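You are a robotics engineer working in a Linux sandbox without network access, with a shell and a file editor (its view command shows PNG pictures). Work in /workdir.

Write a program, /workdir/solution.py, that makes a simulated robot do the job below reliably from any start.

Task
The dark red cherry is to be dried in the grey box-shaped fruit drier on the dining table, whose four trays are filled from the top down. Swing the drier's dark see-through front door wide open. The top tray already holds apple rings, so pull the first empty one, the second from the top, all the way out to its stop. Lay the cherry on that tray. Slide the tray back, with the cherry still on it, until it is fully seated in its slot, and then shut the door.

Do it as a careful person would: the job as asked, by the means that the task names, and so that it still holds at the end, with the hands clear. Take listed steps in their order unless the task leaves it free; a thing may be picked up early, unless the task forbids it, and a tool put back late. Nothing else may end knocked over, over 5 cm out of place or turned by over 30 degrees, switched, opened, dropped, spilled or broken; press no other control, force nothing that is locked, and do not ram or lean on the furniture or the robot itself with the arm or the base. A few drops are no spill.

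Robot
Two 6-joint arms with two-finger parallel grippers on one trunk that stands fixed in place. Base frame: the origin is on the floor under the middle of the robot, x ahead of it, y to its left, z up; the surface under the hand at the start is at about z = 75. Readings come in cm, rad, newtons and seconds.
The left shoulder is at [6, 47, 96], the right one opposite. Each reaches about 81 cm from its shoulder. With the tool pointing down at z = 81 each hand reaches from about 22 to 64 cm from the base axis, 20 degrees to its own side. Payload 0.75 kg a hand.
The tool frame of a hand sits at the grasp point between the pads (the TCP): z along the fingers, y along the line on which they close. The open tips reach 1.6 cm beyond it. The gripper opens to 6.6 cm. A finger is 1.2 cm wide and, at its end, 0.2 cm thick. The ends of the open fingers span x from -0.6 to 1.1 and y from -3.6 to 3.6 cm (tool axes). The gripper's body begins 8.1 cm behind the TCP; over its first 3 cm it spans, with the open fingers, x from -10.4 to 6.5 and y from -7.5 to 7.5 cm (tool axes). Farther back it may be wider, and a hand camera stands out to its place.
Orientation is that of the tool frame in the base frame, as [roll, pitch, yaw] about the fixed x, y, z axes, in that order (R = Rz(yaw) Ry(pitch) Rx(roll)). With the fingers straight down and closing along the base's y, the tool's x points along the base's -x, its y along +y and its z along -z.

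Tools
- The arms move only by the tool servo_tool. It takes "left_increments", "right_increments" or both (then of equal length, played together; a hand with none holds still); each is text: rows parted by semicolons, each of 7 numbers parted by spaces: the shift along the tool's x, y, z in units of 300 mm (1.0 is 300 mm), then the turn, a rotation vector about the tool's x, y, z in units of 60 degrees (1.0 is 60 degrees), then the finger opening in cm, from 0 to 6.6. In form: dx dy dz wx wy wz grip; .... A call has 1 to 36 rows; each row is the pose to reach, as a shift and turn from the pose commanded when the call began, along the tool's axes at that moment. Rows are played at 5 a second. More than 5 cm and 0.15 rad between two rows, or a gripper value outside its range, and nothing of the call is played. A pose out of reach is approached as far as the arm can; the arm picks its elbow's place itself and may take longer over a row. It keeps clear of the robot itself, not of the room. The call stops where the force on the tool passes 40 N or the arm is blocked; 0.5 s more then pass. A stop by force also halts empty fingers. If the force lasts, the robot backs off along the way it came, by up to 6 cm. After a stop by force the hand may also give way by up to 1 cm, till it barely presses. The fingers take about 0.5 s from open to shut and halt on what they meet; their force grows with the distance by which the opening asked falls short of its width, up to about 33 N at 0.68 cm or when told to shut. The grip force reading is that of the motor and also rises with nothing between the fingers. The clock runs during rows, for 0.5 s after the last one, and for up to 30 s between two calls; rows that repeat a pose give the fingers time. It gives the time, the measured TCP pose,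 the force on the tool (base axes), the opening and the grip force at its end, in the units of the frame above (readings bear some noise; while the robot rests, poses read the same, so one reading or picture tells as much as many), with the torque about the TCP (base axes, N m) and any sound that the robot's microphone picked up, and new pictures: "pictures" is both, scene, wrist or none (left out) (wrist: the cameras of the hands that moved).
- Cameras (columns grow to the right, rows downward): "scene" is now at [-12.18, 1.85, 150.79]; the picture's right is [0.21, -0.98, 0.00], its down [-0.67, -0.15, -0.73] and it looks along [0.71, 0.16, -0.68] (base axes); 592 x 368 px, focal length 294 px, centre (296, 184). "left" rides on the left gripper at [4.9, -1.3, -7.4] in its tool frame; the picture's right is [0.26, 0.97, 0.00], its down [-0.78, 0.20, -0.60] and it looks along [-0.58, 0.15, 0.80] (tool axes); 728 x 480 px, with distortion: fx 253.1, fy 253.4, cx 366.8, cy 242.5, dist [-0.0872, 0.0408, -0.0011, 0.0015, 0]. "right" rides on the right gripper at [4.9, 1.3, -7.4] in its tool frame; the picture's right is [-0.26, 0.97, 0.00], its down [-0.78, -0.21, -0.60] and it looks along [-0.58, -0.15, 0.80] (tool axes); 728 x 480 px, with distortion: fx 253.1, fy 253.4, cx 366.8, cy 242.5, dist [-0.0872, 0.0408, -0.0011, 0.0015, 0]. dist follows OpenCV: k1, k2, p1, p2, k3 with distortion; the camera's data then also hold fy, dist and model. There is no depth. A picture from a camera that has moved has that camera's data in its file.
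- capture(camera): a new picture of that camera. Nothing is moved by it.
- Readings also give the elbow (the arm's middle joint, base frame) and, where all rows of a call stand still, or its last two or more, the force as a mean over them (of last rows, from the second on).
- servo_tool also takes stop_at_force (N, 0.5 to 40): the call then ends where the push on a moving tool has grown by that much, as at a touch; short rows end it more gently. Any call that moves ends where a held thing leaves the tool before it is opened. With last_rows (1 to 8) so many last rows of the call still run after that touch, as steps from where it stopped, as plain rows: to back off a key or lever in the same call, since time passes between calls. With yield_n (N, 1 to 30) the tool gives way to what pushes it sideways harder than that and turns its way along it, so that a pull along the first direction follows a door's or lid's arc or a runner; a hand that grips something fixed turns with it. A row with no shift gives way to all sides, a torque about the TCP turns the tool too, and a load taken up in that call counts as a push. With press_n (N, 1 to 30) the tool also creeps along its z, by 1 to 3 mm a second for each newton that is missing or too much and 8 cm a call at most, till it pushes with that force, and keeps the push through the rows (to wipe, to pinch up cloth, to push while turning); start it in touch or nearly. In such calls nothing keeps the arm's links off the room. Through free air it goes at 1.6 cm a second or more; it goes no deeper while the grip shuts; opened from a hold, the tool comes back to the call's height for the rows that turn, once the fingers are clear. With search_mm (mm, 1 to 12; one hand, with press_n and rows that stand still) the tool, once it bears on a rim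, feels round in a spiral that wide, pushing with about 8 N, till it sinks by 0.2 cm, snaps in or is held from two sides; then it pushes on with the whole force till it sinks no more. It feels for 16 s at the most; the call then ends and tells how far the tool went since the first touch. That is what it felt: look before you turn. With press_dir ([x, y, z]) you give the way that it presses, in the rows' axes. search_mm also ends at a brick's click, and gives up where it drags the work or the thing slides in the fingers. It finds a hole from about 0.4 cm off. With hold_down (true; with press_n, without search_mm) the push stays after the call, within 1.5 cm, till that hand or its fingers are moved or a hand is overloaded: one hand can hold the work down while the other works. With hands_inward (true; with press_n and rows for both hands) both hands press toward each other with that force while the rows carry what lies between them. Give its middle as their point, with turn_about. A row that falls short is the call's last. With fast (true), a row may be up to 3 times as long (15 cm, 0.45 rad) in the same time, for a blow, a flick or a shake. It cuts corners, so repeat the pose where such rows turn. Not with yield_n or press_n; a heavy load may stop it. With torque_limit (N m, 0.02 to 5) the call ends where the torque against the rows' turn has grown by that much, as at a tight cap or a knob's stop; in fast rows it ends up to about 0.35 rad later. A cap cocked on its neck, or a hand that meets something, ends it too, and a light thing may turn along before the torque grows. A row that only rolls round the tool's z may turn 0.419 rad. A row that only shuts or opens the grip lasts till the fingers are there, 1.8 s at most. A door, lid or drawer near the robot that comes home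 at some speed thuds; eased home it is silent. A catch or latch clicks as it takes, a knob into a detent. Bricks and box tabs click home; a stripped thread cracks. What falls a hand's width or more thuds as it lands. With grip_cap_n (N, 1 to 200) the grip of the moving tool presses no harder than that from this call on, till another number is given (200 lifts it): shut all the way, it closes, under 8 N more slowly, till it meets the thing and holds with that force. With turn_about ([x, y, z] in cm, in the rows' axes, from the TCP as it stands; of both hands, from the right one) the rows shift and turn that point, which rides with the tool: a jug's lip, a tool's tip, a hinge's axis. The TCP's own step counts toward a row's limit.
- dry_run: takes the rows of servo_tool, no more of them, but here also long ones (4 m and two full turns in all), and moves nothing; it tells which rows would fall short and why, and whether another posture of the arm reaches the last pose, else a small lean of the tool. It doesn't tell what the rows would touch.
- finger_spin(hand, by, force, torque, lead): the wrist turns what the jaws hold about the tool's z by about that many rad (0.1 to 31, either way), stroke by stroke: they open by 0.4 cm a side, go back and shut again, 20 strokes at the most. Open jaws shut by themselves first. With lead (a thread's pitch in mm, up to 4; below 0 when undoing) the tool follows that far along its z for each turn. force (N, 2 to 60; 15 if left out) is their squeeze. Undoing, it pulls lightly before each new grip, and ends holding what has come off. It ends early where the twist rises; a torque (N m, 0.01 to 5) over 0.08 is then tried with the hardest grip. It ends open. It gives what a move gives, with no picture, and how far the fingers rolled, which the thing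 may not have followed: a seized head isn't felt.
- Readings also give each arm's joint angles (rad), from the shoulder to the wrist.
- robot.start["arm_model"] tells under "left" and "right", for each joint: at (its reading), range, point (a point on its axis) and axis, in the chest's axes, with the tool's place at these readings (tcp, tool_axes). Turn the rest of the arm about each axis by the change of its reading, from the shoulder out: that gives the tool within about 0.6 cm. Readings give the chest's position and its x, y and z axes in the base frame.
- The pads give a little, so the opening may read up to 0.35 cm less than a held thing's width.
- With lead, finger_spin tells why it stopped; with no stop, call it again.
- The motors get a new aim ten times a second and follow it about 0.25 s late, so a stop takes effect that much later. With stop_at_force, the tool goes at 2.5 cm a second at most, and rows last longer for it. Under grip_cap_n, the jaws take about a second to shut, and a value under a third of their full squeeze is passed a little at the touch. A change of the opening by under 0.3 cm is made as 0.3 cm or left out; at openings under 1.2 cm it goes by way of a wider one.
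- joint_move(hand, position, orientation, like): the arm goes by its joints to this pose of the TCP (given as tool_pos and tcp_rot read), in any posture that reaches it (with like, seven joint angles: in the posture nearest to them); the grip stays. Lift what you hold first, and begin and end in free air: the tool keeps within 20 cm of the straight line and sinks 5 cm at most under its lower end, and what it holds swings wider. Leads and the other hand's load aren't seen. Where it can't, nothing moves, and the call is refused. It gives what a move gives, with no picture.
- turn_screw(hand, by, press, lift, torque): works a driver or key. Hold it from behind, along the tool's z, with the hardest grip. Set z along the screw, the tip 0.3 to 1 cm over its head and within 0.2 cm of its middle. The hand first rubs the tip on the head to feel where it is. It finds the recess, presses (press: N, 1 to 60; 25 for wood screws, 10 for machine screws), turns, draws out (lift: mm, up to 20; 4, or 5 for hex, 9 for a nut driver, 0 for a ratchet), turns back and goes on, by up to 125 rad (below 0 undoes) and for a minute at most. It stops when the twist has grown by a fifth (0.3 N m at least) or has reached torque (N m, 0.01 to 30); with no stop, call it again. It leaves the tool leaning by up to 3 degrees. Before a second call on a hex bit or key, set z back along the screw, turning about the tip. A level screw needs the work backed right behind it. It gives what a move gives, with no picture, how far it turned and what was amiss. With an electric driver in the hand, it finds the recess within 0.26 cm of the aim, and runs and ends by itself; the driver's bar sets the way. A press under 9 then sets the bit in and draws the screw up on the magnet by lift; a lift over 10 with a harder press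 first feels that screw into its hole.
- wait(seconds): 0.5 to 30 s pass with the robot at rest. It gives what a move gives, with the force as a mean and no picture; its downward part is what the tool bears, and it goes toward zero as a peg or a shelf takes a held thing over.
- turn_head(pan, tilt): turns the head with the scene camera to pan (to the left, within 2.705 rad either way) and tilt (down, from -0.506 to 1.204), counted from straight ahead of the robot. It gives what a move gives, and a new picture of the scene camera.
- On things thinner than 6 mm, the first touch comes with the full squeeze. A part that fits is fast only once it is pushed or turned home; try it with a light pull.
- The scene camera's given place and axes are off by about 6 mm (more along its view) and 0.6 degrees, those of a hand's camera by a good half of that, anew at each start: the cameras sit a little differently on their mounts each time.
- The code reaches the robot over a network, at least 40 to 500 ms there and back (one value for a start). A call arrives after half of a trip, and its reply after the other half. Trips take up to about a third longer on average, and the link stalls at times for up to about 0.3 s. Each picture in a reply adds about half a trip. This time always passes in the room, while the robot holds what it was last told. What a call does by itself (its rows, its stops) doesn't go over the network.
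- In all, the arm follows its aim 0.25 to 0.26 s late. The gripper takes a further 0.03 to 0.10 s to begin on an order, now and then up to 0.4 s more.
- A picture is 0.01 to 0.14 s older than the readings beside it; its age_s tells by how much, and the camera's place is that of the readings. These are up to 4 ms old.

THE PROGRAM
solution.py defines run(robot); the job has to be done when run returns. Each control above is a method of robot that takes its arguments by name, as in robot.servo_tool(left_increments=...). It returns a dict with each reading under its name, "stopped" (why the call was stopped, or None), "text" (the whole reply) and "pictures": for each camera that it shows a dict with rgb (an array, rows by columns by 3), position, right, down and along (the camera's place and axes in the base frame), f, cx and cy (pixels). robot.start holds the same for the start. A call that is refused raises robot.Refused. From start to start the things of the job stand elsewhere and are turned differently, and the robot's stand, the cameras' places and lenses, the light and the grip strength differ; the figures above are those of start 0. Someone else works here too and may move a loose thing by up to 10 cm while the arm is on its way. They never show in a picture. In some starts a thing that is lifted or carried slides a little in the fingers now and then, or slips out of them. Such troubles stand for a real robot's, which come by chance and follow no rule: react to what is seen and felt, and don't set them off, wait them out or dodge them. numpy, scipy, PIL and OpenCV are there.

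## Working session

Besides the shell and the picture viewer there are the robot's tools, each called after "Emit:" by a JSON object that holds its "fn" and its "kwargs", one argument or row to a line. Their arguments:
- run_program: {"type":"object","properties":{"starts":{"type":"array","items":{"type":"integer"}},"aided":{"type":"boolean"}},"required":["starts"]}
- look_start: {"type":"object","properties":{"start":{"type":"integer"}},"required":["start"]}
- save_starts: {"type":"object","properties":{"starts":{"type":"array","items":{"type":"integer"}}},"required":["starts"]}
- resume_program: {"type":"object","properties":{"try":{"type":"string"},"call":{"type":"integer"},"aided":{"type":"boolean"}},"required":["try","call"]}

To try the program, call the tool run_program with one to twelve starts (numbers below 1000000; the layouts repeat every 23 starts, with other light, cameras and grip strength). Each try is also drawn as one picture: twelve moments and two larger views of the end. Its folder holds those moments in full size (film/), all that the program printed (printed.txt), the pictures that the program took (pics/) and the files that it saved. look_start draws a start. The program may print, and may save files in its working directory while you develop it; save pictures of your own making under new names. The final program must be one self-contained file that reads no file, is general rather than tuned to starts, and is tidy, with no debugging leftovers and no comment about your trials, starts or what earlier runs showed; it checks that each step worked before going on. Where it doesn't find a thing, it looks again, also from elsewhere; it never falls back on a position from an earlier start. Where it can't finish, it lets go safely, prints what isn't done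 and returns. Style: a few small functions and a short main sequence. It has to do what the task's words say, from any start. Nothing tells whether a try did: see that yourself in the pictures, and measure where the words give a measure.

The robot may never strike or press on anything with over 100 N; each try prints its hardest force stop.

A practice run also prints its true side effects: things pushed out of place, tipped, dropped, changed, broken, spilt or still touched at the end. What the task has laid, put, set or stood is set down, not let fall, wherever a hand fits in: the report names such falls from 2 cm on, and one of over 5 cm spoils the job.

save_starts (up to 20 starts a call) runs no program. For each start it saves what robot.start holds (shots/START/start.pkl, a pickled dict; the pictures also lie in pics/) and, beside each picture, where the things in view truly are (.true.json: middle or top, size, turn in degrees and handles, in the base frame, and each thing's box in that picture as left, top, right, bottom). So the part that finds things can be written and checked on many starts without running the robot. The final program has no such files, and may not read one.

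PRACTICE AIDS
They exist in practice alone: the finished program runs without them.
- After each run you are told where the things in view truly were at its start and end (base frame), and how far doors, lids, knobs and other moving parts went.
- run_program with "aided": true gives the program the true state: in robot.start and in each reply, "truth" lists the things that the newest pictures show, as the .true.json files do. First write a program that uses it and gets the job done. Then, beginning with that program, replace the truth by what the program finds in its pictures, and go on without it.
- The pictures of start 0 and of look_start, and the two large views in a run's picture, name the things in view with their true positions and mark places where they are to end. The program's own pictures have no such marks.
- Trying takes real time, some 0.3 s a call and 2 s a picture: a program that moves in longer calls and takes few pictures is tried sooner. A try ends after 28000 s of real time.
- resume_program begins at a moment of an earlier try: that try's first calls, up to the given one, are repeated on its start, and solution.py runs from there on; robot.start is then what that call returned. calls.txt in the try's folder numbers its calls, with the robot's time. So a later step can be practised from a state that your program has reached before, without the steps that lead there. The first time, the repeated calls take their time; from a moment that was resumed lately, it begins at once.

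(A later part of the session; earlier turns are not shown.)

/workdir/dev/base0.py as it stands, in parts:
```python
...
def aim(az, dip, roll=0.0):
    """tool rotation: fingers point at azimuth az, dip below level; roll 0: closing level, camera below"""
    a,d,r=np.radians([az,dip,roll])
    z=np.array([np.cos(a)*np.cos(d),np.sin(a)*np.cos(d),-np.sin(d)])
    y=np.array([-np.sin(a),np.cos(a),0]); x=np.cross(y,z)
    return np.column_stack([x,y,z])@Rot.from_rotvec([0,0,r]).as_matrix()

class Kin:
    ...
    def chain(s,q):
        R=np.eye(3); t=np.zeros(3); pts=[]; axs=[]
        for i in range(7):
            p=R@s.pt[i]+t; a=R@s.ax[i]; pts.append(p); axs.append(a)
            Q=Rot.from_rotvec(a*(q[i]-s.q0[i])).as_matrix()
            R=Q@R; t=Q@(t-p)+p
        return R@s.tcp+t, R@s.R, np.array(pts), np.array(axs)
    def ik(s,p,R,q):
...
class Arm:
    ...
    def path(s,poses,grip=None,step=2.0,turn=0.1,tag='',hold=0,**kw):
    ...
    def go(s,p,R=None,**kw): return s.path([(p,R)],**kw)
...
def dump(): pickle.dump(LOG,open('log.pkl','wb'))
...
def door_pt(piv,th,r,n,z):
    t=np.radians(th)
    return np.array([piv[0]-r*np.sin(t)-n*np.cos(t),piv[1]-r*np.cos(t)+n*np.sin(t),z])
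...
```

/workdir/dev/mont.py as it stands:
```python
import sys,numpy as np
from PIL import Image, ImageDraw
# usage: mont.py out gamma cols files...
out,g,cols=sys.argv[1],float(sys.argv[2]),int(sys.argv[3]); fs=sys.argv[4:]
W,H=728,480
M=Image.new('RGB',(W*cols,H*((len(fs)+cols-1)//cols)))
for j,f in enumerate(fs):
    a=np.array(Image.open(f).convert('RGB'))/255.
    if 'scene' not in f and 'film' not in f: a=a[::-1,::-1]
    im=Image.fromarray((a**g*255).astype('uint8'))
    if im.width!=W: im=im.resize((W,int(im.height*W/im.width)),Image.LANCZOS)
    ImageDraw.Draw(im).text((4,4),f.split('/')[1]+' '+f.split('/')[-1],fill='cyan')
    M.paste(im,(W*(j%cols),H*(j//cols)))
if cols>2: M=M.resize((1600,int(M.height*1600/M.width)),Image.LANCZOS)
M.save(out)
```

Emit:
{"fn": "resume_program", "kwargs": {
  "try": "004_start0",
  "call": 13,
  "aided": true
}}

```text
start 0: the program ran to its end; ended at 58 s after 13 calls; force stops 0; side effects: none; picture: runs/005_start0/film.png
truly, at the start (base frame, cm): fruit drier door middle [58.3, 2.8, 91.2], turned to 0.2 degrees (shut 0.0, open 110.0); cherry middle [50.1, -0.6, 76.0], turned 108.0 degrees; raclette cheese slice middle [47.0, -23.0, 77.7], turned -48.0 degrees; raclette cheese slice middle [47.0, -23.0, 77.1], turned -62.0 degrees; raclette cheese slice middle [47.0, -23.0, 76.5], turned -76.0 degrees; raclette cheese slice middle [47.0, -23.0, 75.9], turned -90.0 degrees; cheese plate middle [47.0, -23.0, 75.9], turned -90.0 degrees; fruit drier heat dial middle [57.0, -6.0, 78.2], turned to 0.0 degrees (shut 0.0, open 200.0)
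truly, at the end (base frame, cm): fruit drier door middle [43.5, 21.8, 91.2], turned to 106.1 degrees (shut 0.0, open 110.0); fruit drier upper tray middle [71.1, 3.0, 91.2], slid to 0.04 (shut 0.0, open 18.0); fruit drier upper tray top [72.9, 3.0, 91.3], turned 90.0 degrees; fruit drier heat dial middle [56.9, -6.0, 78.2], turned to 0.0 degrees (shut 0.0, open 200.0); fruit drier top tray middle [71.1, 3.0, 95.6], slid to 0.05 (shut 0.0, open 18.0); fruit drier lower tray middle [71.2, 3.0, 86.8], slid to 0.02 (shut 0.0, open 18.0); fruit drier bottom tray middle [71.2, 3.0, 82.4], slid to 0.0 (shut 0.0, open 18.0); fruit drier middle [73.0, 3.0, 88.1], turned -90.0 degrees; raclette cheese slice middle [47.0, -23.0, 77.7], turned -48.0 degrees; raclette cheese slice middle [47.0, -23.0, 77.1], turned -62.0 degrees; raclette cheese slice middle [47.0, -23.0, 76.5], turned -76.0 degrees; raclette cheese slice middle [47.0, -23.0, 75.9], turned -90.0 degrees; cheese plate middle [47.0, -23.0, 75.9], turned -90.0 degrees; pepper mill head middle [73.0, -27.0, 88.3], turned to -0.0 degrees (shut 0.0, open 360.0); pepper mill middle [73.0, -27.0, 80.6], turned -90.0 degrees; wine glass middle [66.0, 32.0, 83.2], turned -90.0 degrees
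truly, parts that move: fruit drier door turns from 0 (shut) to 110 (open) degrees: 0.2 at the start, -0 to 106.1 on the way, 106.1 at the end; fruit drier heat dial turns from 0 (shut) to 200 (open) degrees: 0 at the start, 0 to 0 on the way, 0 at the end; pepper mill head turns from 0 (shut) to 360 (open) degrees: -0 at the start, -0 to -0 on the way, -0 at the end; fruit drier upper tray slides from 0 (shut) to 180 (open) mm: 0.4 at the start, 0.4 to 0.4 on the way, 0.4 at the end; fruit drier top tray slides from 0 (shut) to 180 (open) mm: 0.5 at the start, 0.5 to 0.5 on the way, 0.5 at the end; fruit drier lower tray slides from 0 (shut) to 180 (open) mm: 0.2 at the start, 0.2 to 0.2 on the way, 0.2 at the end; fruit drier bottom tray slides from 0 (shut) to 180 (open) mm: 0 at the start, 0 to 0 on the way, 0 at the end
-0.01  1.23  1.54] F=[ 11.6 -16.1   2.7] gap=2.11 gf=0.0 stop=None
       fruit drier door 55.8 [[34.5, 4.7, 91.5]]
       fruit drier upper tray 0.04 [[59.9, 3.0, 92.0]]
      err [0.01 0.02 0.03] [-0.05 -0.03 -0.  ]
[6]  t=43.0 left p=[35.3  24.4  99.32] q=[0.65 0.04 0.   1.74 0.01 1.33 0.37] F=[ 12.1 -10.   -0.1] gap=2.11 gf=0.0 stop=None
       fruit drier door 105.9 [[32.8, 27.4, 91.5]]
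       fruit drier upper tray 0.04 [[59.9, 3.0, 92.0]]
      err [ 0.27 -0.12  0.32] [-1.33 -0.57  0.2 ]
[7]  t=44.5 left p=[35.3  24.57 99.34] q=[0.65 0.04 0.   1.74 0.01 1.34 0.37] F=[11.1 -6.9 -1.7] gap=5.0 gf=0.0 stop=None
       fruit drier door 106.1 [[32.8, 27.5, 91.5]]
       fruit drier upper tray 0.04 [[59.9, 3.0, 92.0]]
      err [0.   0.17 0.02] [ 0.25  0.05 -0.23]
[8]  t=46.1 left p=[ 35.12  24.66 107.89] q=[0.65 0.02 0.   1.48 0.01 1.63 0.37] F=[ 1.2 -1.7 -7.7] gap=5.0 gf=0.1 stop=None
       fruit drier door 106.1 [[32.8, 27.5, 91.5]]
       fruit drier upper tray 0.04 [[59.9, 3.0, 92.0]]
      err [-0.18  0.09 -0.45] [ 0.45  0.53 -0.05]
[9]  t=48.7 left p=[ 31.79  50.32 111.95] q=[-0.15 -0.31  0.    1.69  0.03  1.76 -0.15] F=[ 2.2 -0.9 -6.9] gap=6.59 gf=0.0 stop=None
       fruit drier door 106.1 [[32.8, 27.5, 91.5]]
       fruit drier upper tray 0.04 [[59.9, 3.0, 92.0]]
      err [-0.21  0.32 -0.05] [-1.7  -0.12  0.03]
[10]  t=51.5 right p=[44.76 -3.08 94.99] q=[ 1.1   0.54  0.    1.62 -1.59  0.84  2.05] F=[ -7.7 -15.2   3.4] gap=6.59 gf=0.0 stop=None
       fruit drier door 106.1 [[32.8, 27.5, 91.5]]
       fruit drier upper tray 0.04 [[59.9, 3.0, 92.0]]
      err [-0.24 -0.08 -0.01] [0.16 0.94 0.15]
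[11]  t=52.8 right p=[52.02 -0.08 95.22] q=[ 1.01  0.73  0.    1.28 -1.52  0.78  1.85] F=[-12.9 -17.3   2.7] gap=6.59 gf=0.0 stop=None
       fruit drier door 106.1 [[32.8, 27.5, 91.5]]
       fruit drier upper tray 0.04 [[59.9, 3.0, 92.0]]
      err [ 0.02 -0.08  0.22] [-0.11 -0.74 -0.05]
[12]  t=54.8 right p=[50.09  0.27 96.87] q=[ 0.96  0.76  0.    0.86 -0.55  1.06  0.95] F=[-16.7 -24.1  -5.2] gap=6.59 gf=0.0 stop=None
       fruit drier door 106.1 [[32.8, 27.5, 91.5]]
       fruit drier upper tray 0.04 [[59.9, 3.0, 92.0]]
      err [ 0.09  0.27 -0.13] [0.02 0.01 0.02]
[13]  t=57.4 right p=[50.38 -0.1  92.34] q=[ 1.06  0.86  0.    1.39 -2.04  1.05  2.37] F=[ 1.4 -0.1  5. ] gap=6.59 gf=0.1 stop=None
       fruit drier door 106.1 [[32.8, 27.5, 91.5]]
       fruit drier upper tray 0.04 [[59.9, 3.0, 92.0]]
      err [ 0.38 -0.1   0.34] [ 0.27  0.43 -0.32]
```

```bash
cd /workdir; head -20 runs/005_start0/printed.txt | cut -c1-200; P=runs/005_start0/pics; ls $P | grep png | tr '\n' ' '; python3 dev/mont.py dev/a.png 0.7 2 $(ls $P/*_right.png | tail -4)  $(ls $P/*_left.png | sed -n '3p;4p')
```

```text
[1]  t=30.7 left p=[ 38.58   4.41 106.73] q=[ 0.93  0.49  0.    0.87 -0.04  1.53  1.53] F=[-12.8  17.8 -10.7] gap=6.59 gf=0.0 stop=None
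       fruit drier door 54.7 [[34.8, 4.2, 91.5]]
       fruit drier upper tray 0.04 [[59.9, 3.0, 92.0]]
      err [ 0.14  0.28 -0.27] [ 1.2  -0.59 -0.05]
[2]  t=31.8 left p=[ 38.68   3.73 103.1 ] q=[ 0.93  0.49  0.    0.98 -0.02  1.42  1.54] F=[ 11.  -15.6   6.7] gap=6.59 gf=0.1 stop=None
       fruit drier door 54.7 [[34.8, 4.2, 91.5]]
       fruit drier upper tray 0.04 [[59.9, 3.0, 92.0]]
      err [ 0.24 -0.4  -0.9 ] [0.85 0.22 0.18]
[3]  t=33.5 left p=[38.31  3.95 98.22] q=[ 0.93  0.48  0.    1.17 -0.01  1.25  1.54] F=[ 14.2 -18.6   3.5] gap=6.59 gf=0.0 stop=None
       fruit drier door 54.7 [[34.8, 4.2, 91.5]]
       fruit drier upper tray 0.04 [[59.9, 3.0, 92.0]]
      err [-0.13 -0.18 -0.78] [0.83 0.84 0.07]
[4]  t=35.0 left p=[38.39  4.16 99.01] q=[ 0.93  0.46  0.    1.19 -0.01  1.24  1.54] F=[ 13.1 -18.9   3.4] gap=4.81 gf=0.1 stop=None
       fruit drier door 54.7 [[34.8, 4.2, 91.5]]
       fruit drier upper tray 0.04 [[59.9, 3.0, 92.0]]
      err [-0.05  0.03  0.01] [-0.34  0.01  0.1 ]
[5]  t=38.0 left p=[38.4   4.18 99.04] q=[ 0.93  0.45  0.    1.19 -0.01  1.23  1.54] F=[ 11.6 -16.1   2.7] gap=2.11 gf=0.0 stop=None
       fruit drier door 55.8 [[34.5, 4.7, 91.5]]
       fruit drier upper tray 0.04 [[59.9, 3.0, 92.0]]
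      err [0.01 0.02 0.03] [-0.05 -0.03 -0.  ]
017_right.png 017_scene.png 018_left.png 018_scene.png 019_left.png 020_left.png 020_scene.png 021_left.png 023_left.png 023_scene.png 025_left.png 025_scene.png 027_right.png 027_scene.png 028_right.png 028_scene.png 029_right.png 029_scene.png 030_right.png 030_scene.png 
```

View /workdir/dev/a.png

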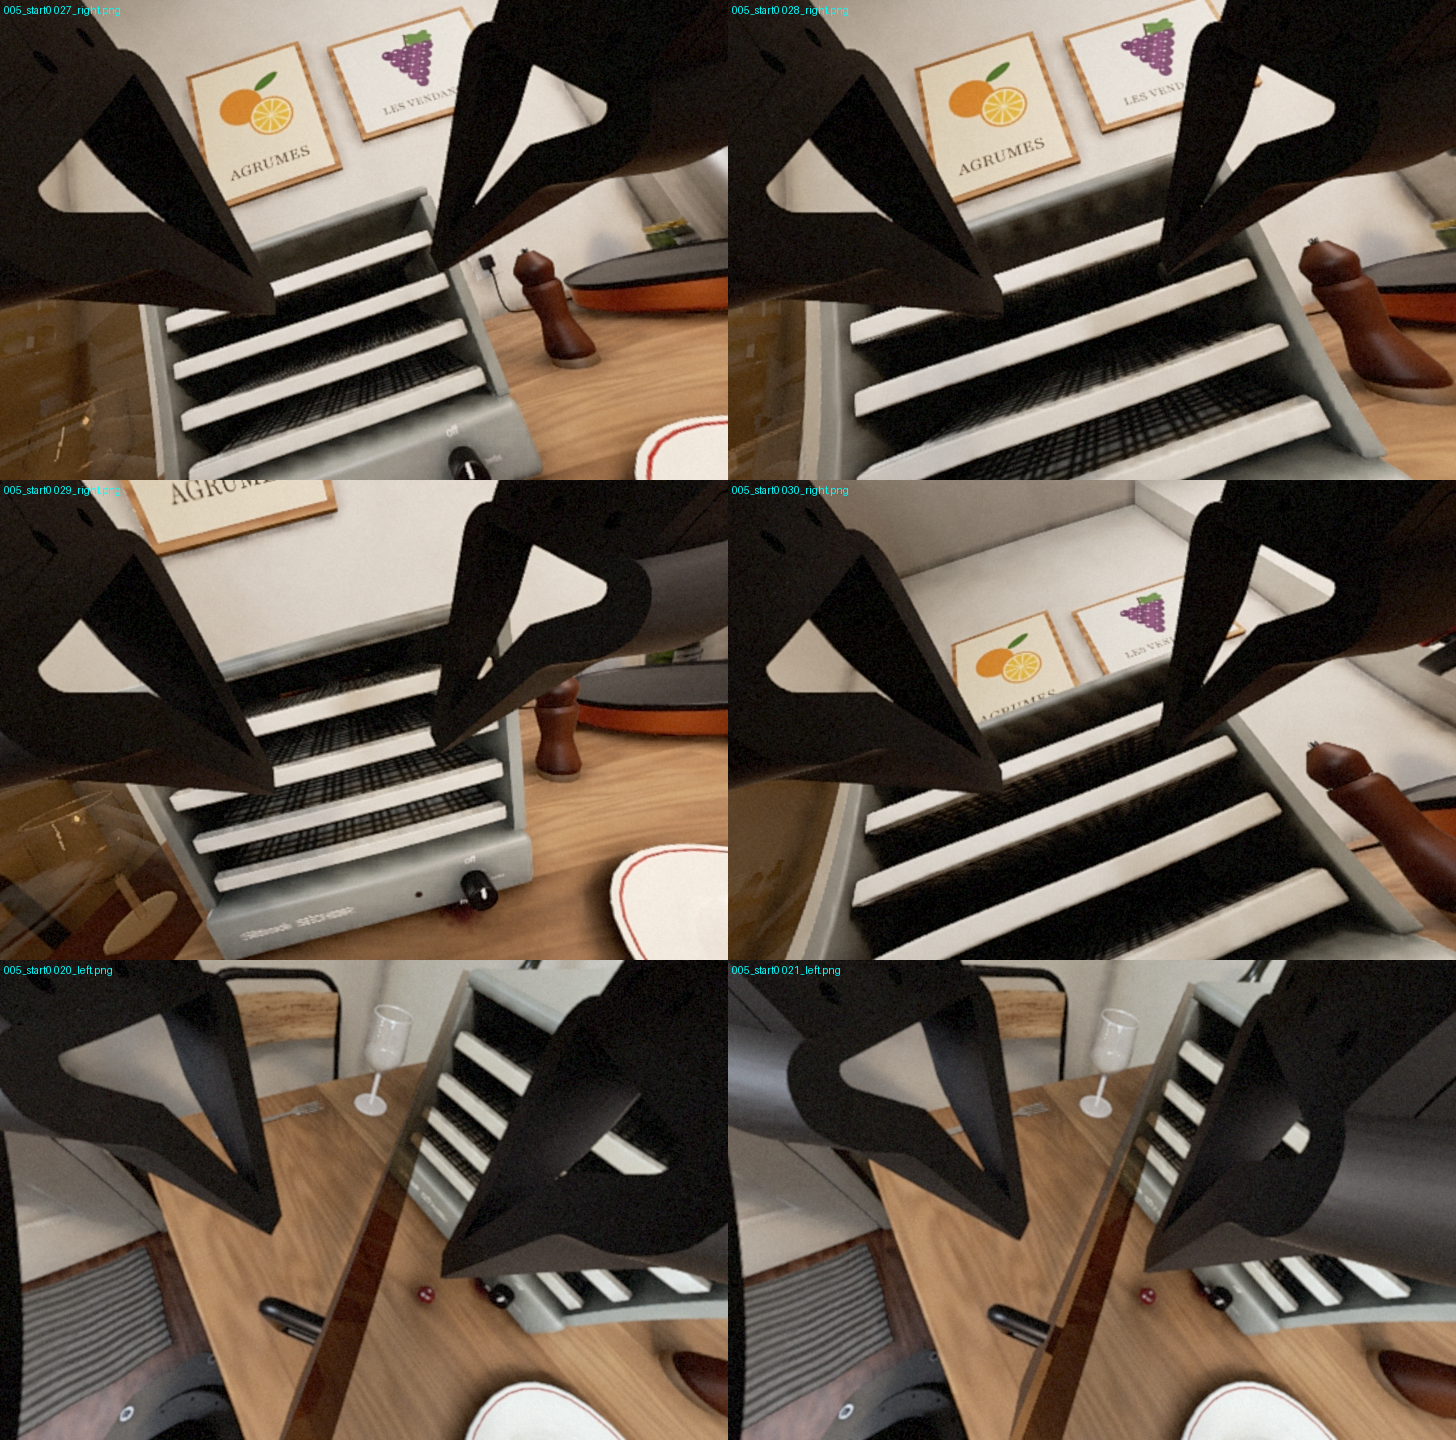

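```bash
cd /workdir; cat > dev/k2.py <<'E'
import sys; sys.path.insert(0,'dev')
from base0 import *
for i in range(23):
    s=pickle.load(open(f'shots/{i}/start.pkl','rb')); out=[]
    c=s['pictures']['scene']; out.append(f"{i:2d} {c['position']} f{c['f']} {c['rgb'].shape[:2]} {'dist' in c}")
    for h in('left','right'):
        c=s['pictures'][h]; R=Rot.from_euler('xyz',s[h+'_tcp_rot']).as_matrix()
        out.append(f"{R.T@(c['position']-s[h+'_tool_pos'])} {R.T@c['along']} f{c['f']} {c['rgb'].shape[:2]}")
    print(*out,s['chest position'])
E
python3 dev/k2.py; python3 - <<'E'
import pickle
L=pickle.load(open('/workdir/runs/004_start0/log.pkl','rb'))
for t,r in L: print([k for k in r if not k.startswith(('left_','right_'))], [l for l in r['text'].split('\n') if not l.startswith(('left','right','chest','head','time'))])
E
```

```text
 0 [-12.18   1.85 150.79] f294.3 (368, 592) False [ 4.87 -1.18 -7.6 ] [-0.58  0.15  0.8 ] f253.1 (480, 728) [ 4.85  1.32 -7.4 ] [-0.58 -0.15  0.8 ] f253.1 (480, 728) [0.0, 0.01, 95.99]
 1 [-12.63  -2.19 150.2 ] f240.8 (368, 592) False [ 4.92 -1.41 -7.64] [-0.58  0.15  0.8 ] f253.1 (480, 728) [ 4.89  1.26 -7.43] [-0.58 -0.15  0.8 ] f253.1 (480, 728) [-0.0, -0.01, 95.99]
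 2 [-12.57   0.29 149.85] f222.6 (368, 592) False [ 4.9  -1.36 -7.58] [-0.58  0.15  0.8 ] f253.1 (480, 728) [ 4.83  1.27 -7.4 ] [-0.58 -0.15  0.8 ] f253.1 (480, 728) [-0.01, -0.0, 95.99]
 3 [-12.48  -0.77 150.03] f224.3 (368, 592) False [ 4.86 -1.16 -7.59] [-0.58  0.15  0.8 ] f253.1 (480, 728) [ 4.87  1.33 -7.43] [-0.58 -0.15  0.8 ] f253.1 (480, 728) [-0.0, 0.03, 95.98]
 4 [-12.38  -1.5  150.33] f253.9 (368, 592) False [ 4.84 -1.2  -7.61] [-0.58  0.15  0.8 ] f253.1 (480, 728) [ 4.88  1.34 -7.4 ] [-0.58 -0.15  0.8 ] f253.1 (480, 728) [-0.01, -0.0, 95.99]
 5 [-12.66   2.26 150.17] f253.4 (368, 592) False [ 4.97 -1.23 -7.63] [-0.58  0.15  0.8 ] f253.1 (480, 728) [ 4.91  1.31 -7.4 ] [-0.58 -0.15  0.8 ] f253.1 (480, 728) [-0.0, 0.02, 96.01]
 6 [-12.09   0.61 150.64] f251.4 (368, 592) False [ 4.84 -1.33 -7.54] [-0.58  0.15  0.8 ] f253.1 (480, 728) [ 4.86  1.3  -7.38] [-0.58 -0.15  0.8 ] f253.1 (480, 728) [-0.0, 0.01, 95.99]
 7 [-11.99  -2.06 150.92] f220.1 (368, 592) False [ 4.93 -1.24 -7.55] [-0.58  0.15  0.8 ] f253.1 (480, 728) [ 4.88  1.33 -7.42] [-0.58 -0.16  0.8 ] f253.1 (480, 728) [0.0, -0.01, 95.99]
 8 [-12.15  -1.81 150.83] f240.7 (368, 592) False [ 4.75 -1.29 -7.56] [-0.58  0.15  0.8 ] f253.1 (480, 728) [ 4.8   1.3  -7.38] [-0.58 -0.15  0.8 ] f253.1 (480, 728) [-0.01, 0.01, 95.99]
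 9 [-12.62   2.06 150.16] f287.8 (368, 592) False [ 4.83 -1.2  -7.55] [-0.58  0.15  0.8 ] f253.1 (480, 728) [ 4.88  1.32 -7.41] [-0.58 -0.15  0.8 ] f253.1 (480, 728) [-0.0, 0.0, 96.0]
10 [-11.93  -2.02 151.35] f251.7 (368, 592) False [ 4.95 -1.32 -7.61] [-0.58  0.15  0.8 ] f253.1 (480, 728) [ 4.87  1.25 -7.42] [-0.58 -0.15  0.8 ] f253.1 (480, 728) [-0.04, -0.01, 96.01]
11 [-12.55   0.76 149.93] f240.5 (368, 592) False [ 4.93 -1.36 -7.61] [-0.58  0.15  0.8 ] f253.1 (480, 728) [ 4.85  1.27 -7.42] [-0.58 -0.15  0.8 ] f253.1 (480, 728) [0.01, -0.0, 96.0]
12 [-12.58  -1.82 150.13] f220.9 (368, 592) False [ 4.79 -1.28 -7.56] [-0.58  0.15  0.8 ] f253.1 (480, 728) [ 4.84  1.27 -7.41] [-0.58 -0.15  0.8 ] f253.1 (480, 728) [-0.0, 0.0, 95.99]
13 [-12.76  -1.56 149.79] f226.0 (368, 592) False [ 4.89 -1.18 -7.61] [-0.58  0.15  0.8 ] f253.1 (480, 728) [ 4.85  1.29 -7.41] [-0.58 -0.15  0.8 ] f253.1 (480, 728) [0.01, 0.01, 95.99]
14 [-12.03  -0.8  150.78] f257.1 (368, 592) False [ 4.84 -1.23 -7.55] [-0.58  0.15  0.8 ] f253.1 (480, 728) [ 4.86  1.29 -7.41] [-0.58 -0.15  0.8 ] f253.1 (480, 728) [0.01, 0.01, 95.99]
15 [-12.8    3.12 150.39] f235.3 (368, 592) False [ 4.78 -1.25 -7.61] [-0.58  0.15  0.8 ] f253.1 (480, 728) [ 4.87  1.31 -7.39] [-0.58 -0.15  0.8 ] f253.1 (480, 728) [-0.0, -0.0, 96.0]
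16 [-12.06  -1.23 149.85] f291.1 (368, 592) False [ 4.97 -1.21 -7.6 ] [-0.58  0.15  0.8 ] f253.1 (480, 728) [ 4.86  1.28 -7.42] [-0.58 -0.15  0.8 ] f253.1 (480, 728) [-0.01, 0.0, 96.01]
17 [-11.56  -0.69 151.73] f238.1 (368, 592) False [ 4.79 -1.29 -7.62] [-0.58  0.15  0.8 ] f253.1 (480, 728) [ 4.83  1.26 -7.42] [-0.58 -0.15  0.8 ] f253.1 (480, 728) [0.01, -0.0, 95.99]
18 [-13.31   1.95 149.2 ] f230.4 (368, 592) False [ 4.93 -1.21 -7.6 ] [-0.58  0.15  0.8 ] f253.1 (480, 728) [ 4.86  1.32 -7.38] [-0.58 -0.15  0.8 ] f253.1 (480, 728) [-0.01, 0.02, 95.99]
19 [-12.82   0.03 149.5 ] f251.4 (368, 592) False [ 4.77 -1.25 -7.55] [-0.58  0.15  0.8 ] f253.1 (480, 728) [ 4.84  1.28 -7.41] [-0.58 -0.15  0.8 ] f253.1 (480, 728) [-0.0, 0.02, 96.02]
20 [-12.06  -0.77 150.72] f220.7 (368, 592) False [ 4.91 -1.34 -7.56] [-0.58  0.15  0.8 ] f253.1 (480, 728) [ 4.85  1.28 -7.43] [-0.58 -0.15  0.8 ] f253.1 (480, 728) [0.01, -0.01, 96.01]
21 [-12.11   1.87 150.94] f292.6 (368, 592) False [ 4.88 -1.21 -7.54] [-0.58  0.15  0.8 ] f253.1 (480, 728) [ 4.87  1.33 -7.4 ] [-0.58 -0.15  0.8 ] f253.1 (480, 728) [-0.0, 0.0, 96.0]
22 [-12.25   0.07 150.33] f246.0 (368, 592) False [ 4.98 -1.3  -7.54] [-0.58  0.15  0.8 ] f253.1 (480, 728) [ 4.86  1.28 -7.4 ] [-0.58 -0.15  0.8 ] f253.1 (480, 728) [-0.0, 0.0, 96.0]
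['stopped', 'text', 'time', "left joints allow a turn about the tool's z of", 'chest position', 'chest axes', 'head pan, tilt', 'truth', 'pictures'] []
['stopped', 'text', 'time', "right joints allow a turn about the tool's z of", 'chest position', 'chest axes', 'head pan, tilt', 'truth', 'pictures'] []
['stopped', 'text', 'time', "right joints allow a turn about the tool's z of", 'chest position', 'chest axes', 'head pan, tilt', 'truth', 'pictures'] []
['stopped', 'text', 'time', "right joints allow a turn about the tool's z of", 'chest position', 'chest axes', 'head pan, tilt', 'truth', 'pictures'] []
['stopped', 'text', 'time', "right joints allow a turn about the tool's z of", 'chest position', 'chest axes', 'head pan, tilt', 'truth', 'pictures'] []
['stopped', 'text', 'time', "right joints allow a turn about the tool's z of", 'chest position', 'chest axes', 'head pan, tilt', 'truth', 'pictures'] []
['stopped', 'text', 'time', "right joints allow a turn about the tool's z of", 'chest position', 'chest axes', 'head pan, tilt', 'truth', 'pictures'] []
['stopped', 'text', 'time', "right joints allow a turn about the tool's z of", 'chest position', 'chest axes', 'head pan, tilt', 'truth', 'pictures'] []
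['stopped', 'text', 'time', "right joints allow a turn about the tool's z of", 'chest position', 'chest axes', 'head pan, tilt', 'truth', 'pictures'] []
['stopped', 'text', 'time', "right joints allow a turn about the tool's z of", 'chest position', 'chest axes', 'head pan, tilt', 'truth', 'pictures'] []
['stopped', 'text', 'time', "right joints allow a turn about the tool's z of", 'chest position', 'chest axes', 'head pan, tilt', 'truth', 'pictures'] []
['stopped', 'text', 'time', "right joints allow a turn about the tool's z of", 'chest position', 'chest axes', 'head pan, tilt', 'truth', 'pictures'] []
['stopped', 'text', 'taken', 'truth', 'pictures'] ['taken']
```

```bash
cd /workdir; cat runs/005_start0/calls.txt | tr '\n' ';'; cat > dev/k1.py <<'E'
import sys; sys.path.insert(0,'dev')
from base0 import *
s=pickle.load(open('shots/2/start.pkl','rb'))
K={h:Kin(s['arm_model'][h],np.array(s['chest position'])) for h in('left','right')}
def t(h,p,az,dip,roll=0):
    out=[]
    for q4,q5 in[(0,1),(0,-1),(1.5,1),(-1.5,1),(1.5,-1),(-1.5,-1)]:
      for q6 in(-2,0,2):
        q=K[h].q0.copy(); q[4]=q4;q[5]=q5;q[6]=q6
        q,e=K[h].ik(np.array(p,float),aim(az,dip,roll),q)
        if e<.1 and not any(np.abs(q-o).max()<.05 for o in out): out.append(q)
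    print(h,p,az,dip,roll,*out)
if __name__=='__main__':
  print()
  for xf,yc in[(53,-2),(53,8),(58,-2),(63,8),(63,-2)]:
    for dx in(2,-16,-24):
        t('left',(xf+dx,yc+2,92),-20,0,90)
E
python3 dev/k1.py
```

```text
1 1.2 s turn_head;2 3.4 s servo_tool;3 6.0 s servo_tool;4 7.3 s servo_tool;5 9.0 s servo_tool;6 10.5 s servo_tool;7 12.1 s servo_tool;8 14.0 s servo_tool;9 16.8 s servo_tool;10 19.5 s servo_tool;11 21.2 s servo_tool;12 22.8 s servo_tool;13 26.8 s servo_tool;14 30.7 s servo_tool;15 31.8 s servo_tool;16 33.5 s servo_tool;17 35.0 s servo_tool;18 38.0 s servo_tool;19 43.0 s servo_tool;20 44.5 s servo_tool;21 46.1 s servo_tool;22 48.7 s servo_tool;23 51.5 s servo_tool;24 52.8 s servo_tool;25 54.8 s servo_tool;26 57.4 s servo_tool;
left (55, 0, 92) -20 0 90 [ 0.93  0.87  0.    1.37 -2.33  0.86  0.97] [ 0.93  0.87  0.    1.37  0.81 -0.86 -2.17]
left (37, 0, 92) -20 0 90 [ 1.27  0.68  0.    1.8  -2.1   1.19  1.01] [ 1.28  0.68  0.    1.8   1.04 -1.19 -2.13]
left (29, 0, 92) -20 0 90 [ 1.47  0.65  0.    1.87 -1.95  1.31  0.99] [ 1.47  0.65  0.    1.87  1.19 -1.31 -2.15]
left (55, 10, 92) -20 0 90 [ 0.78  0.69  0.    1.76  0.54 -0.96 -1.9 ] [ 0.78  0.69  0.    1.76 -2.6   0.96  1.24]
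left (37, 10, 92) -20 0 90 [ 1.19  0.51  0.    2.19 -2.26  1.28  1.24] [ 1.19  0.51  0.    2.19  0.89 -1.28 -1.9 ]
left (29, 10, 92) -20 0 90 [ 1.43  0.48  0.    2.27 -2.03  1.39  1.23] [ 1.43  0.48  0.    2.27  1.11 -1.39 -1.92]
left (60, 0, 92) -20 0 90 [ 0.85  0.97  0.    1.17 -2.34  0.74  0.92] [ 0.85  0.97  0.    1.17  0.8  -0.74 -2.22]
left (42, 0, 92) -20 0 90 [ 1.17  0.71  0.    1.72 -2.19  1.11  1.01] [ 1.17  0.71  0.    1.72  0.95 -1.11 -2.13]
left (34, 0, 92) -20 0 90 [ 1.34  0.66  0.    1.83 -2.05  1.24  1.01] [ 1.34  0.66  0.    1.83  1.09 -1.24 -2.14]
left (65, 10, 92) -20 0 90 [ 0.64  0.87  0.    1.37  0.45 -0.72 -1.92] [ 0.64  0.87  0.    1.37 -2.69  0.72  1.22]
left (47, 10, 92) -20 0 90 [ 0.94  0.59  0.    1.99 -2.48  1.12  1.24] [ 0.94  0.59  0.    1.99  0.66 -1.12 -1.9 ]
left (39, 10, 92) -20 0 90 [ 1.13  0.53  0.    2.16 -2.31  1.25  1.24] [ 1.13  0.53  0.    2.16  0.84 -1.25 -1.9 ]
left (65, 0, 92) -20 0 90 [ 0.78  1.1   0.    0.89  0.85 -0.6  -2.33] [ 0.78  1.1   0.    0.89 -2.29  0.6   0.81]
left (47, 0, 92) -20 0 90 [ 1.07  0.76  0.    1.61 -2.26  1.02  1.  ] [ 1.07  0.76  0.    1.61  0.88 -1.02 -2.14]
left (39, 0, 92) -20 0 90 [ 1.23  0.69  0.    1.77 -2.14  1.16  1.01] [ 1.23  0.69  0.    1.77  1.   -1.16 -2.13]
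```

```bash
cd /workdir; cat > dev/k3.py <<'E'
import sys; sys.path.insert(0,'dev')
from k1 import *
def clear(xf,yc,dy,az,dip,th=107):
    res=[]; q=np.array([.9,.8,0,1.3,-1.8,.7,.7]); q5=[]
    door=np.array([door_pt([xf+.1,yc+14.9],th,r,0,z) for r in np.linspace(0,30.3,31) for z in np.linspace(81.4,101.2,21)])
    for dx in(2,-4,-10,-16,-22):
        q,e=K['left'].ik(np.array([xf+dx,yc+dy,92.]),aim(az,dip,90),q)
        if e>.1: return 'unreach'
        p,R,pts,_=K['left'].chain(q)
        seg=np.r_[np.linspace(pts[1],pts[3],15),np.linspace(pts[3],pts[5],30),np.linspace(pts[5],p-8*R[:,2],10)]
        res.append(np.linalg.norm(seg[:,None]-door[None],axis=2).min()); q5.append(q[5])
    return '%4.1f(q5 %.2f)'%(min(res),np.abs(q5).min())
for dy in(-5,0,4):
  for az in(0,-15,-30):
    for dip in(10,20,30):
        print(dy,az,dip,*[clear(xf,yc,dy,az,dip) for xf,yc in[(53,-2),(58,-2),(63,-2),(58,3),(53,8),(63,8)]])
E
python3 dev/k3.py
```

```text
-5 0 10 unreach unreach unreach unreach  9.1(q5 0.98) 10.9(q5 0.83)
-5 0 20 unreach unreach unreach unreach  9.6(q5 0.89) 10.6(q5 0.83)
-5 0 30 unreach unreach unreach unreach  9.6(q5 0.87) unreach
-5 -15 10  4.0(q5 0.75) unreach unreach  7.2(q5 0.65) 10.3(q5 0.75)  9.9(q5 0.54)
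-5 -15 20  4.6(q5 0.72) unreach unreach  7.6(q5 0.60) 11.0(q5 0.61) 10.2(q5 0.48)
-5 -15 30  3.7(q5 0.79) unreach unreach  7.2(q5 0.66) 11.2(q5 0.56)  9.8(q5 0.53)
-5 -30 10  4.6(q5 0.49)  2.6(q5 0.37) unreach  6.4(q5 0.42)  9.3(q5 0.59)  8.0(q5 0.34)
-5 -30 20  5.7(q5 0.39)  3.2(q5 0.36) unreach  7.4(q5 0.27) 10.3(q5 0.37)  8.8(q5 0.15)
-5 -30 30  6.4(q5 0.47)  1.8(q5 0.46) unreach  7.9(q5 0.34) 11.4(q5 0.25)  9.1(q5 0.23)
0 0 10  4.5(q5 1.01) unreach unreach  7.7(q5 0.90) 10.5(q5 0.96) 10.3(q5 0.78)
0 0 20  5.2(q5 0.97) unreach unreach  8.1(q5 0.84) 11.4(q5 0.84) 10.6(q5 0.72)
0 0 30  5.1(q5 1.00) unreach unreach  8.0(q5 0.87) 11.8(q5 0.78) 10.4(q5 0.75)
0 -15 10  5.4(q5 0.74)  4.0(q5 0.65)  3.8(q5 0.56)  7.2(q5 0.65)  9.7(q5 0.77)  8.9(q5 0.55)
0 -15 20  6.6(q5 0.65)  4.9(q5 0.60)  3.5(q5 0.60)  8.2(q5 0.53) 10.6(q5 0.58)  9.6(q5 0.41)
0 -15 30  7.5(q5 0.65)  5.0(q5 0.66) unreach  9.0(q5 0.53) 11.6(q5 0.48) 10.2(q5 0.43)
0 -30 10  3.6(q5 0.54)  2.9(q5 0.42)  1.3(q5 0.27)  4.8(q5 0.48)  6.3(q5 0.65)  6.0(q5 0.42)
0 -30 20  5.0(q5 0.36)  4.3(q5 0.27)  2.3(q5 0.25)  6.1(q5 0.26)  7.4(q5 0.39)  7.0(q5 0.16)
0 -30 30  6.6(q5 0.34)  5.5(q5 0.34)  1.6(q5 0.35)  7.4(q5 0.23)  8.7(q5 0.19)  8.2(q5 0.13)
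4 0 10  5.7(q5 0.98)  4.3(q5 0.90)  4.6(q5 0.84)  7.7(q5 0.88) 10.4(q5 0.95)  9.5(q5 0.76)
4 0 20  6.8(q5 0.91)  5.0(q5 0.86) unreach  8.6(q5 0.79) 11.2(q5 0.80) 10.1(q5 0.67)
4 0 30  7.7(q5 0.89)  5.2(q5 0.90) unreach  9.2(q5 0.77) 11.9(q5 0.71) 10.5(q5 0.66)
4 -15 10  4.5(q5 0.75)  3.9(q5 0.65)  2.6(q5 0.54)  5.8(q5 0.66)  7.4(q5 0.78)  7.1(q5 0.56)
4 -15 20  5.8(q5 0.62)  5.2(q5 0.54)  3.6(q5 0.49)  6.9(q5 0.50)  8.2(q5 0.57)  8.0(q5 0.38)
4 -15 30  7.2(q5 0.57)  6.3(q5 0.56)  3.8(q5 0.56)  8.1(q5 0.45)  9.3(q5 0.43)  8.9(q5 0.34)
4 -30 10  1.6(q5 0.58)  1.4(q5 0.46)  0.8(q5 0.33)  2.6(q5 0.53)  3.5(q5 0.69) unreach
4 -30 20  3.1(q5 0.36)  2.9(q5 0.26)  2.2(q5 0.16)  3.8(q5 0.28)  4.5(q5 0.42) unreach
4 -30 30  4.9(q5 0.26)  4.6(q5 0.25)  3.7(q5 0.25)  5.3(q5 0.14)  5.8(q5 0.16)  5.7(q5 0.09)
```

```bash
cd /workdir; cat > dev/e1.py <<'E'
def cherry_px(c,guess):
    P=guess-c['position']; X=np.array([P@c[k] for k in('right','down','along')])
    u=c['cx']+c['f']*X[0]/X[2]; v=c['cy']+c['f']*X[1]/X[2]
    a=cv2.GaussianBlur(c['rgb'].astype(np.float32),(0,0),1.2)
    m=((a[...,0]>1.9*a[...,1])&(a[...,0]>25)&(a[...,2]>0.6*a[...,1])).astype(np.uint8)
    m=cv2.morphologyEx(m,cv2.MORPH_OPEN,np.ones((3,3)))
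    best=None
    for k in cv2.findContours(m,cv2.RETR_EXTERNAL,cv2.CHAIN_APPROX_NONE)[0]:
        (x,y),r=cv2.minEnclosingCircle(k); A=cv2.contourArea(cv2.convexHull(k))
        r0=1.1*c['f']/X[2]
        if A>1.2*r0*r0 and r<1.7*r0:
            d=np.hypot(x-u,y-v)
            if best is None or d<best[0]: best=(d,x,y,r)
    print('   cherry px',best,'exp',u,v,r0)
    n=cv2.undistortPoints(np.array([[best[1:3]]]),np.array([[c['f'],0,c['cx']],[0,c['fy'],c['cy']],[0,0,1]]),c['dist'])[0,0]
    ray=n[0]*c['right']+n[1]*c['down']+c['along']
    a=c['position']+ray*(76-c['position'][2])/ray[2]; b=c['position']+ray*1.1*c['f']/best[3]
    print('   plane',a,'size',b)
    return a,b
def run(robot):
    st={'last':dict(robot.start)}
    R=Arm(robot,'right',st); L=Arm(robot,'left',st)
    ch=np.array([50.1,-.6,76])
    try:
        G=aim(42,60)
        tcp=lambda ch,back: ch-G@np.array([.3,0,.8+back])
        R.go(tcp(ch,12),G,step=3,grip=5,pictures='both')
        for back in(8,4,2):
            r=R.go(tcp(ch,back),G,pictures='wrist')
            ch,b=cherry_px(r['pictures']['right'],ch)
        r=R.go(tcp(ch,1),G,pictures='wrist',step=.5)
        ch,b=cherry_px(r['pictures']['right'],ch)
        for k in range(4):
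            r=R.go(R.pos+[0,0,-.5],G,pictures='wrist',step=.25)
            cherry_px(r['pictures']['right'],ch)
    finally: dump()
E
cat dev/base0.py dev/e1.py > solution.py
```

```text
(no output)
```

Emit:
{"fn": "resume_program", "kwargs": {
  "try": "005_start0",
  "call": 22,
  "aided": true
}}

```text
start 0: the program ran to its end; ended at 62 s after 9 calls; force stops 0; side effects: none; picture: runs/006_start0/film.png
truly, at the start (base frame, cm): fruit drier door middle [58.3, 2.8, 91.2], turned to 0.2 degrees (shut 0.0, open 110.0); cherry middle [50.1, -0.6, 76.0], turned 108.0 degrees; raclette cheese slice middle [47.0, -23.0, 77.7], turned -48.0 degrees; raclette cheese slice middle [47.0, -23.0, 77.1], turned -62.0 degrees; raclette cheese slice middle [47.0, -23.0, 76.5], turned -76.0 degrees; raclette cheese slice middle [47.0, -23.0, 75.9], turned -90.0 degrees; cheese plate middle [47.0, -23.0, 75.9], turned -90.0 degrees; fruit drier heat dial middle [57.0, -6.0, 78.2], turned to 0.0 degrees (shut 0.0, open 200.0)
truly, at the end (base frame, cm): fruit drier door middle [43.5, 21.8, 91.2], turned to 106.1 degrees (shut 0.0, open 110.0); fruit drier upper tray middle [71.1, 3.0, 91.2], slid to 0.04 (shut 0.0, open 18.0); cherry middle [42.2, -3.9, 76.0], turned 106.0 degrees; fruit drier upper tray top [72.9, 3.0, 91.3], turned 90.0 degrees; raclette cheese slice middle [47.0, -23.0, 77.7], turned -48.0 degrees; raclette cheese slice middle [47.0, -23.0, 77.1], turned -62.0 degrees; raclette cheese slice middle [47.0, -23.0, 76.5], turned -76.0 degrees; raclette cheese slice middle [47.0, -23.0, 75.9], turned -90.0 degrees; cheese plate middle [47.0, -23.0, 75.9], turned -90.0 degrees; fruit drier bottom tray middle [71.2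, 3.0, 82.4], slid to 0.0 (shut 0.0, open 18.0); fruit drier lower tray middle [71.2, 3.0, 86.8], slid to 0.02 (shut 0.0, open 18.0); fruit drier middle [73.0, 3.0, 88.1], turned -90.0 degrees; fruit drier top tray middle [71.1, 3.0, 95.6], slid to 0.05 (shut 0.0, open 18.0); bread roll middle [44.0, -40.5, 77.3]; bread roll middle [55.0, -40.5, 77.3]; pepper mill middle [73.0, -27.0, 80.6], turned -90.0 degrees
truly, parts that move: fruit drier door turns from 0 (shut) to 110 (open) degrees: 0.2 at the start, 0.2 to 106.1 on the way, 106.1 at the end; fruit drier heat dial turns from 0 (shut) to 200 (open) degrees: 0 at the start, 0 to 0 on the way, 0 at the end; fruit drier upper tray slides from 0 (shut) to 180 (open) mm: 0.4 at the start, 0.4 to 0.4 on the way, 0.4 at the end; fruit drier top tray slides from 0 (shut) to 180 (open) mm: 0.5 at the start, 0.5 to 0.5 on the way, 0.5 at the end; fruit drier lower tray slides from 0 (shut) to 180 (open) mm: 0.2 at the start, 0.2 to 0.2 on the way, 0.2 at the end; fruit drier bottom tray slides from 0 (shut) to 180 (open) mm: 0 at the start, 0 to 0 on the way, 0 at the end; pepper mill head turns from 0 (shut) to 360 (open) degrees: -0 at the start, -0 to -0 on the way, -0 at the end
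 75.67]
[5]  t=57.3 right p=[41.39 -4.73 77.77] q=[ 0.91  0.68  0.    1.65 -0.3   0.31  0.44] F=[10.9 12.8 -8.8] gap=5.0 gf=0.0 stop=None
       fruit drier door 106.1 [[32.8, 27.5, 91.5]]
       fruit drier upper tray 0.04 [[59.9, 3.0, 92.0]]
      err [ 0.16 -0.09  0.06] [-0.04 -0.22 -0.13]
   cherry px (np.float64(3.982342782115009), 371.36199951171875, 199.47335815429688, 21.409313201904297) exp 368.3116600792086 196.9131856248104 27.49393143795708
   plane [41.82 -4.01 76.  ] size [43.69 -2.7  74.51]
[6]  t=58.4 right p=[41.48 -4.62 77.87] q=[ 0.91  0.68  0.    1.65 -0.31  0.3   0.44] F=[ 7.6  9.8 -3.4] gap=5.0 gf=0.0 stop=None
       fruit drier door 106.1 [[32.8, 27.5, 91.5]]
       fruit drier upper tray 0.04 [[59.9, 3.0, 92.0]]
      err [0.09 0.11 0.6 ] [ 0.34 -0.65  0.1 ]
   cherry px (np.float64(2.4254836945311027), 368.74517822265625, 193.2235565185547, 23.0079345703125) exp 368.88890435050024 195.644778101271 27.18991938883801
   plane [41.67 -4.1  76.  ] size [43.07 -3.12 74.84]
[7]  t=59.5 right p=[41.32 -4.53 77.84] q=[ 0.91  0.68  0.    1.65 -0.28  0.3   0.41] F=[-4.5 -3.9 -0.4] gap=5.0 gf=0.1 stop=None
       fruit drier door 106.1 [[32.8, 27.5, 91.5]]
       fruit drier upper tray 0.04 [[59.9, 3.0, 92.0]]
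      err [-0.16  0.09  0.47] [ 0.45 -0.24  0.42]
   cherry px (np.float64(2.8967173751426283), 364.96636962890625, 195.3700714111328, 23.169580459594727) exp 364.65452443011634 198.24995406906262 26.947382466386127
   plane [41.63 -4.09 76.  ] size [42.94 -3.2  74.93]
[8]  t=60.5 right p=[41.42 -4.53 77.93] q=[ 0.91  0.68  0.    1.65 -0.29  0.3   0.43] F=[ -8.6 -11.9   4.6] gap=5.0 gf=0.1 stop=None
       fruit drier door 106.1 [[32.8, 27.5, 91.5]]
       fruit drier upper tray 0.04 [[59.9, 3.0, 92.0]]
      err [0.1  0.   0.59] [ 0.6  -0.26 -0.04]
   cherry px (np.float64(2.7818574763473274), 365.5, 191.5, 24.135135650634766) exp 365.98270969632233 194.23965734495866 27.126886132468933
   plane [41.65 -4.12 76.  ] size [42.66 -3.43 75.15]
[9]  t=61.6 right p=[41.46 -4.5  77.61] q=[ 0.91  0.69  0.    1.64 -0.29  0.3   0.43] F=[ -9.4 -13.9   4.3] gap=5.0 gf=0.1 stop=None
       fruit drier door 106.1 [[32.8, 27.5, 91.5]]
       fruit drier upper tray 0.04 [[59.9, 3.0, 92.0]]
      err [0.04 0.03 0.18] [ 0.26 -0.03 -0.21]
   cherry px (np.float64(3.4719658532709077), 367.95745849609375, 198.12677001953125, 24.21317481994629) exp 367.1906213436722 201.5129932354379 27.560288018357358
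   plane [41.6  -4.09 76.  ] size [42.72 -3.32 75.1 ]
```

```bash
cd /workdir; grep -v "fruit drier" runs/006_start0/printed.txt | head -22| cut -c1-200; P=runs/006_start0/pics; ls $P | grep png | tr '\n' ' '; python3 dev/mont.py dev/a.png 0.8 2 $(ls $P/*_right.png | sed -n '2p;3p;4p;6p;10p')  $(ls $P/*_scene.png | tail -1)
```

```text
[1]  t=51.5 right p=[45.29 -4.82 87.33] q=[ 0.84  0.56  0.    1.49 -0.09  0.58  0.16] F=[-13.1 -14.   -0.3] gap=5.0 gf=0.1 stop=None
      err [-0.25 -0.11  0.09] [0.19 0.06 0.31]
[2]  t=52.8 right p=[46.88 -3.42 83.8 ] q=[ 0.83  0.69  0.    1.38 -0.08  0.57  0.16] F=[-13.4 -13.3   2.8] gap=5.0 gf=0.1 stop=None
      err [-0.14 -0.05  0.03] [-0.35  0.88 -0.01]
   cherry px (np.float64(8.040398511894576), 362.82073974609375, 144.08489990234375, 17.69036102294922) exp 364.59038810670205 151.92813602717595 17.362228431823024
   plane [49.51 -1.05 76.  ] size [49.74 -0.89 75.71]
[3]  t=54.0 right p=[47.98 -2.48 80.26] q=[ 0.83  0.79  0.    1.31 -0.1   0.52  0.17] F=[-13.9 -14.4   4.8] gap=5.0 gf=0.0 stop=None
      err [ 0.06 -0.   -0.05] [-0.31  0.08  0.1 ]
   cherry px (np.float64(82.79711031466628), 375.6579895019531, 90.63200378417969, 30.55143928527832) exp 365.6478637463811 172.8217772284267 22.151689887952692
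   plane [45.53 -2.85 76.  ] size [45.77 -2.63 75.53]
[4]  t=55.0 right p=[44.77 -3.74 76.68] q=[ 0.87  0.78  0.    1.48 -0.19  0.39  0.3 ] F=[14.2 15.6 -8.5] gap=5.0 gf=0.0 stop=None
      err [ 0.09 -0.13 -1.89] [-0.96  0.65 -0.58]
   cherry px (np.float64(79.88451234960928), 400.95697021484375, 152.52679443359375, 39.38877487182617) exp 373.94593497051886 227.70617517302733 27.24628694180288
   plane [41.7  -4.22 76.  ] size [41.95 -3.96 75.67]
[5]  t=57.3 right p=[41.39 -4.73 77.77] q=[ 0.91  0.68  0.    1.65 -0.3   0.31  0.44] F=[10.9 12.8 -8.8] gap=5.0 gf=0.0 stop=None
      err [ 0.16 -0.09  0.06] [-0.04 -0.22 -0.13]
   cherry px (np.float64(3.982342782115009), 371.36199951171875, 199.47335815429688, 21.409313201904297) exp 368.3116600792086 196.9131856248104 27.49393143795708
   plane [41.82 -4.01 76.  ] size [43.69 -2.7  74.51]
[6]  t=58.4 right p=[41.48 -4.62 77.87] q=[ 0.91  0.68  0.    1.65 -0.31  0.3   0.44] F=[ 7.6  9.8 -3.4] gap=5.0 gf=0.0 stop=None
      err [0.09 0.11 0.6 ] [ 0.34 -0.65  0.1 ]
   cherry px (np.float64(2.4254836945311027), 368.74517822265625, 193.2235565185547, 23.0079345703125) exp 368.88890435050024 195.644778101271 27.18991938883801
   plane [41.67 -4.1  76.  ] size [43.07 -3.12 74.84]
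033_right.png 033_scene.png 034_right.png 035_right.png 036_right.png 037_right.png 039_right.png 040_right.png 041_right.png 042_right.png 
```

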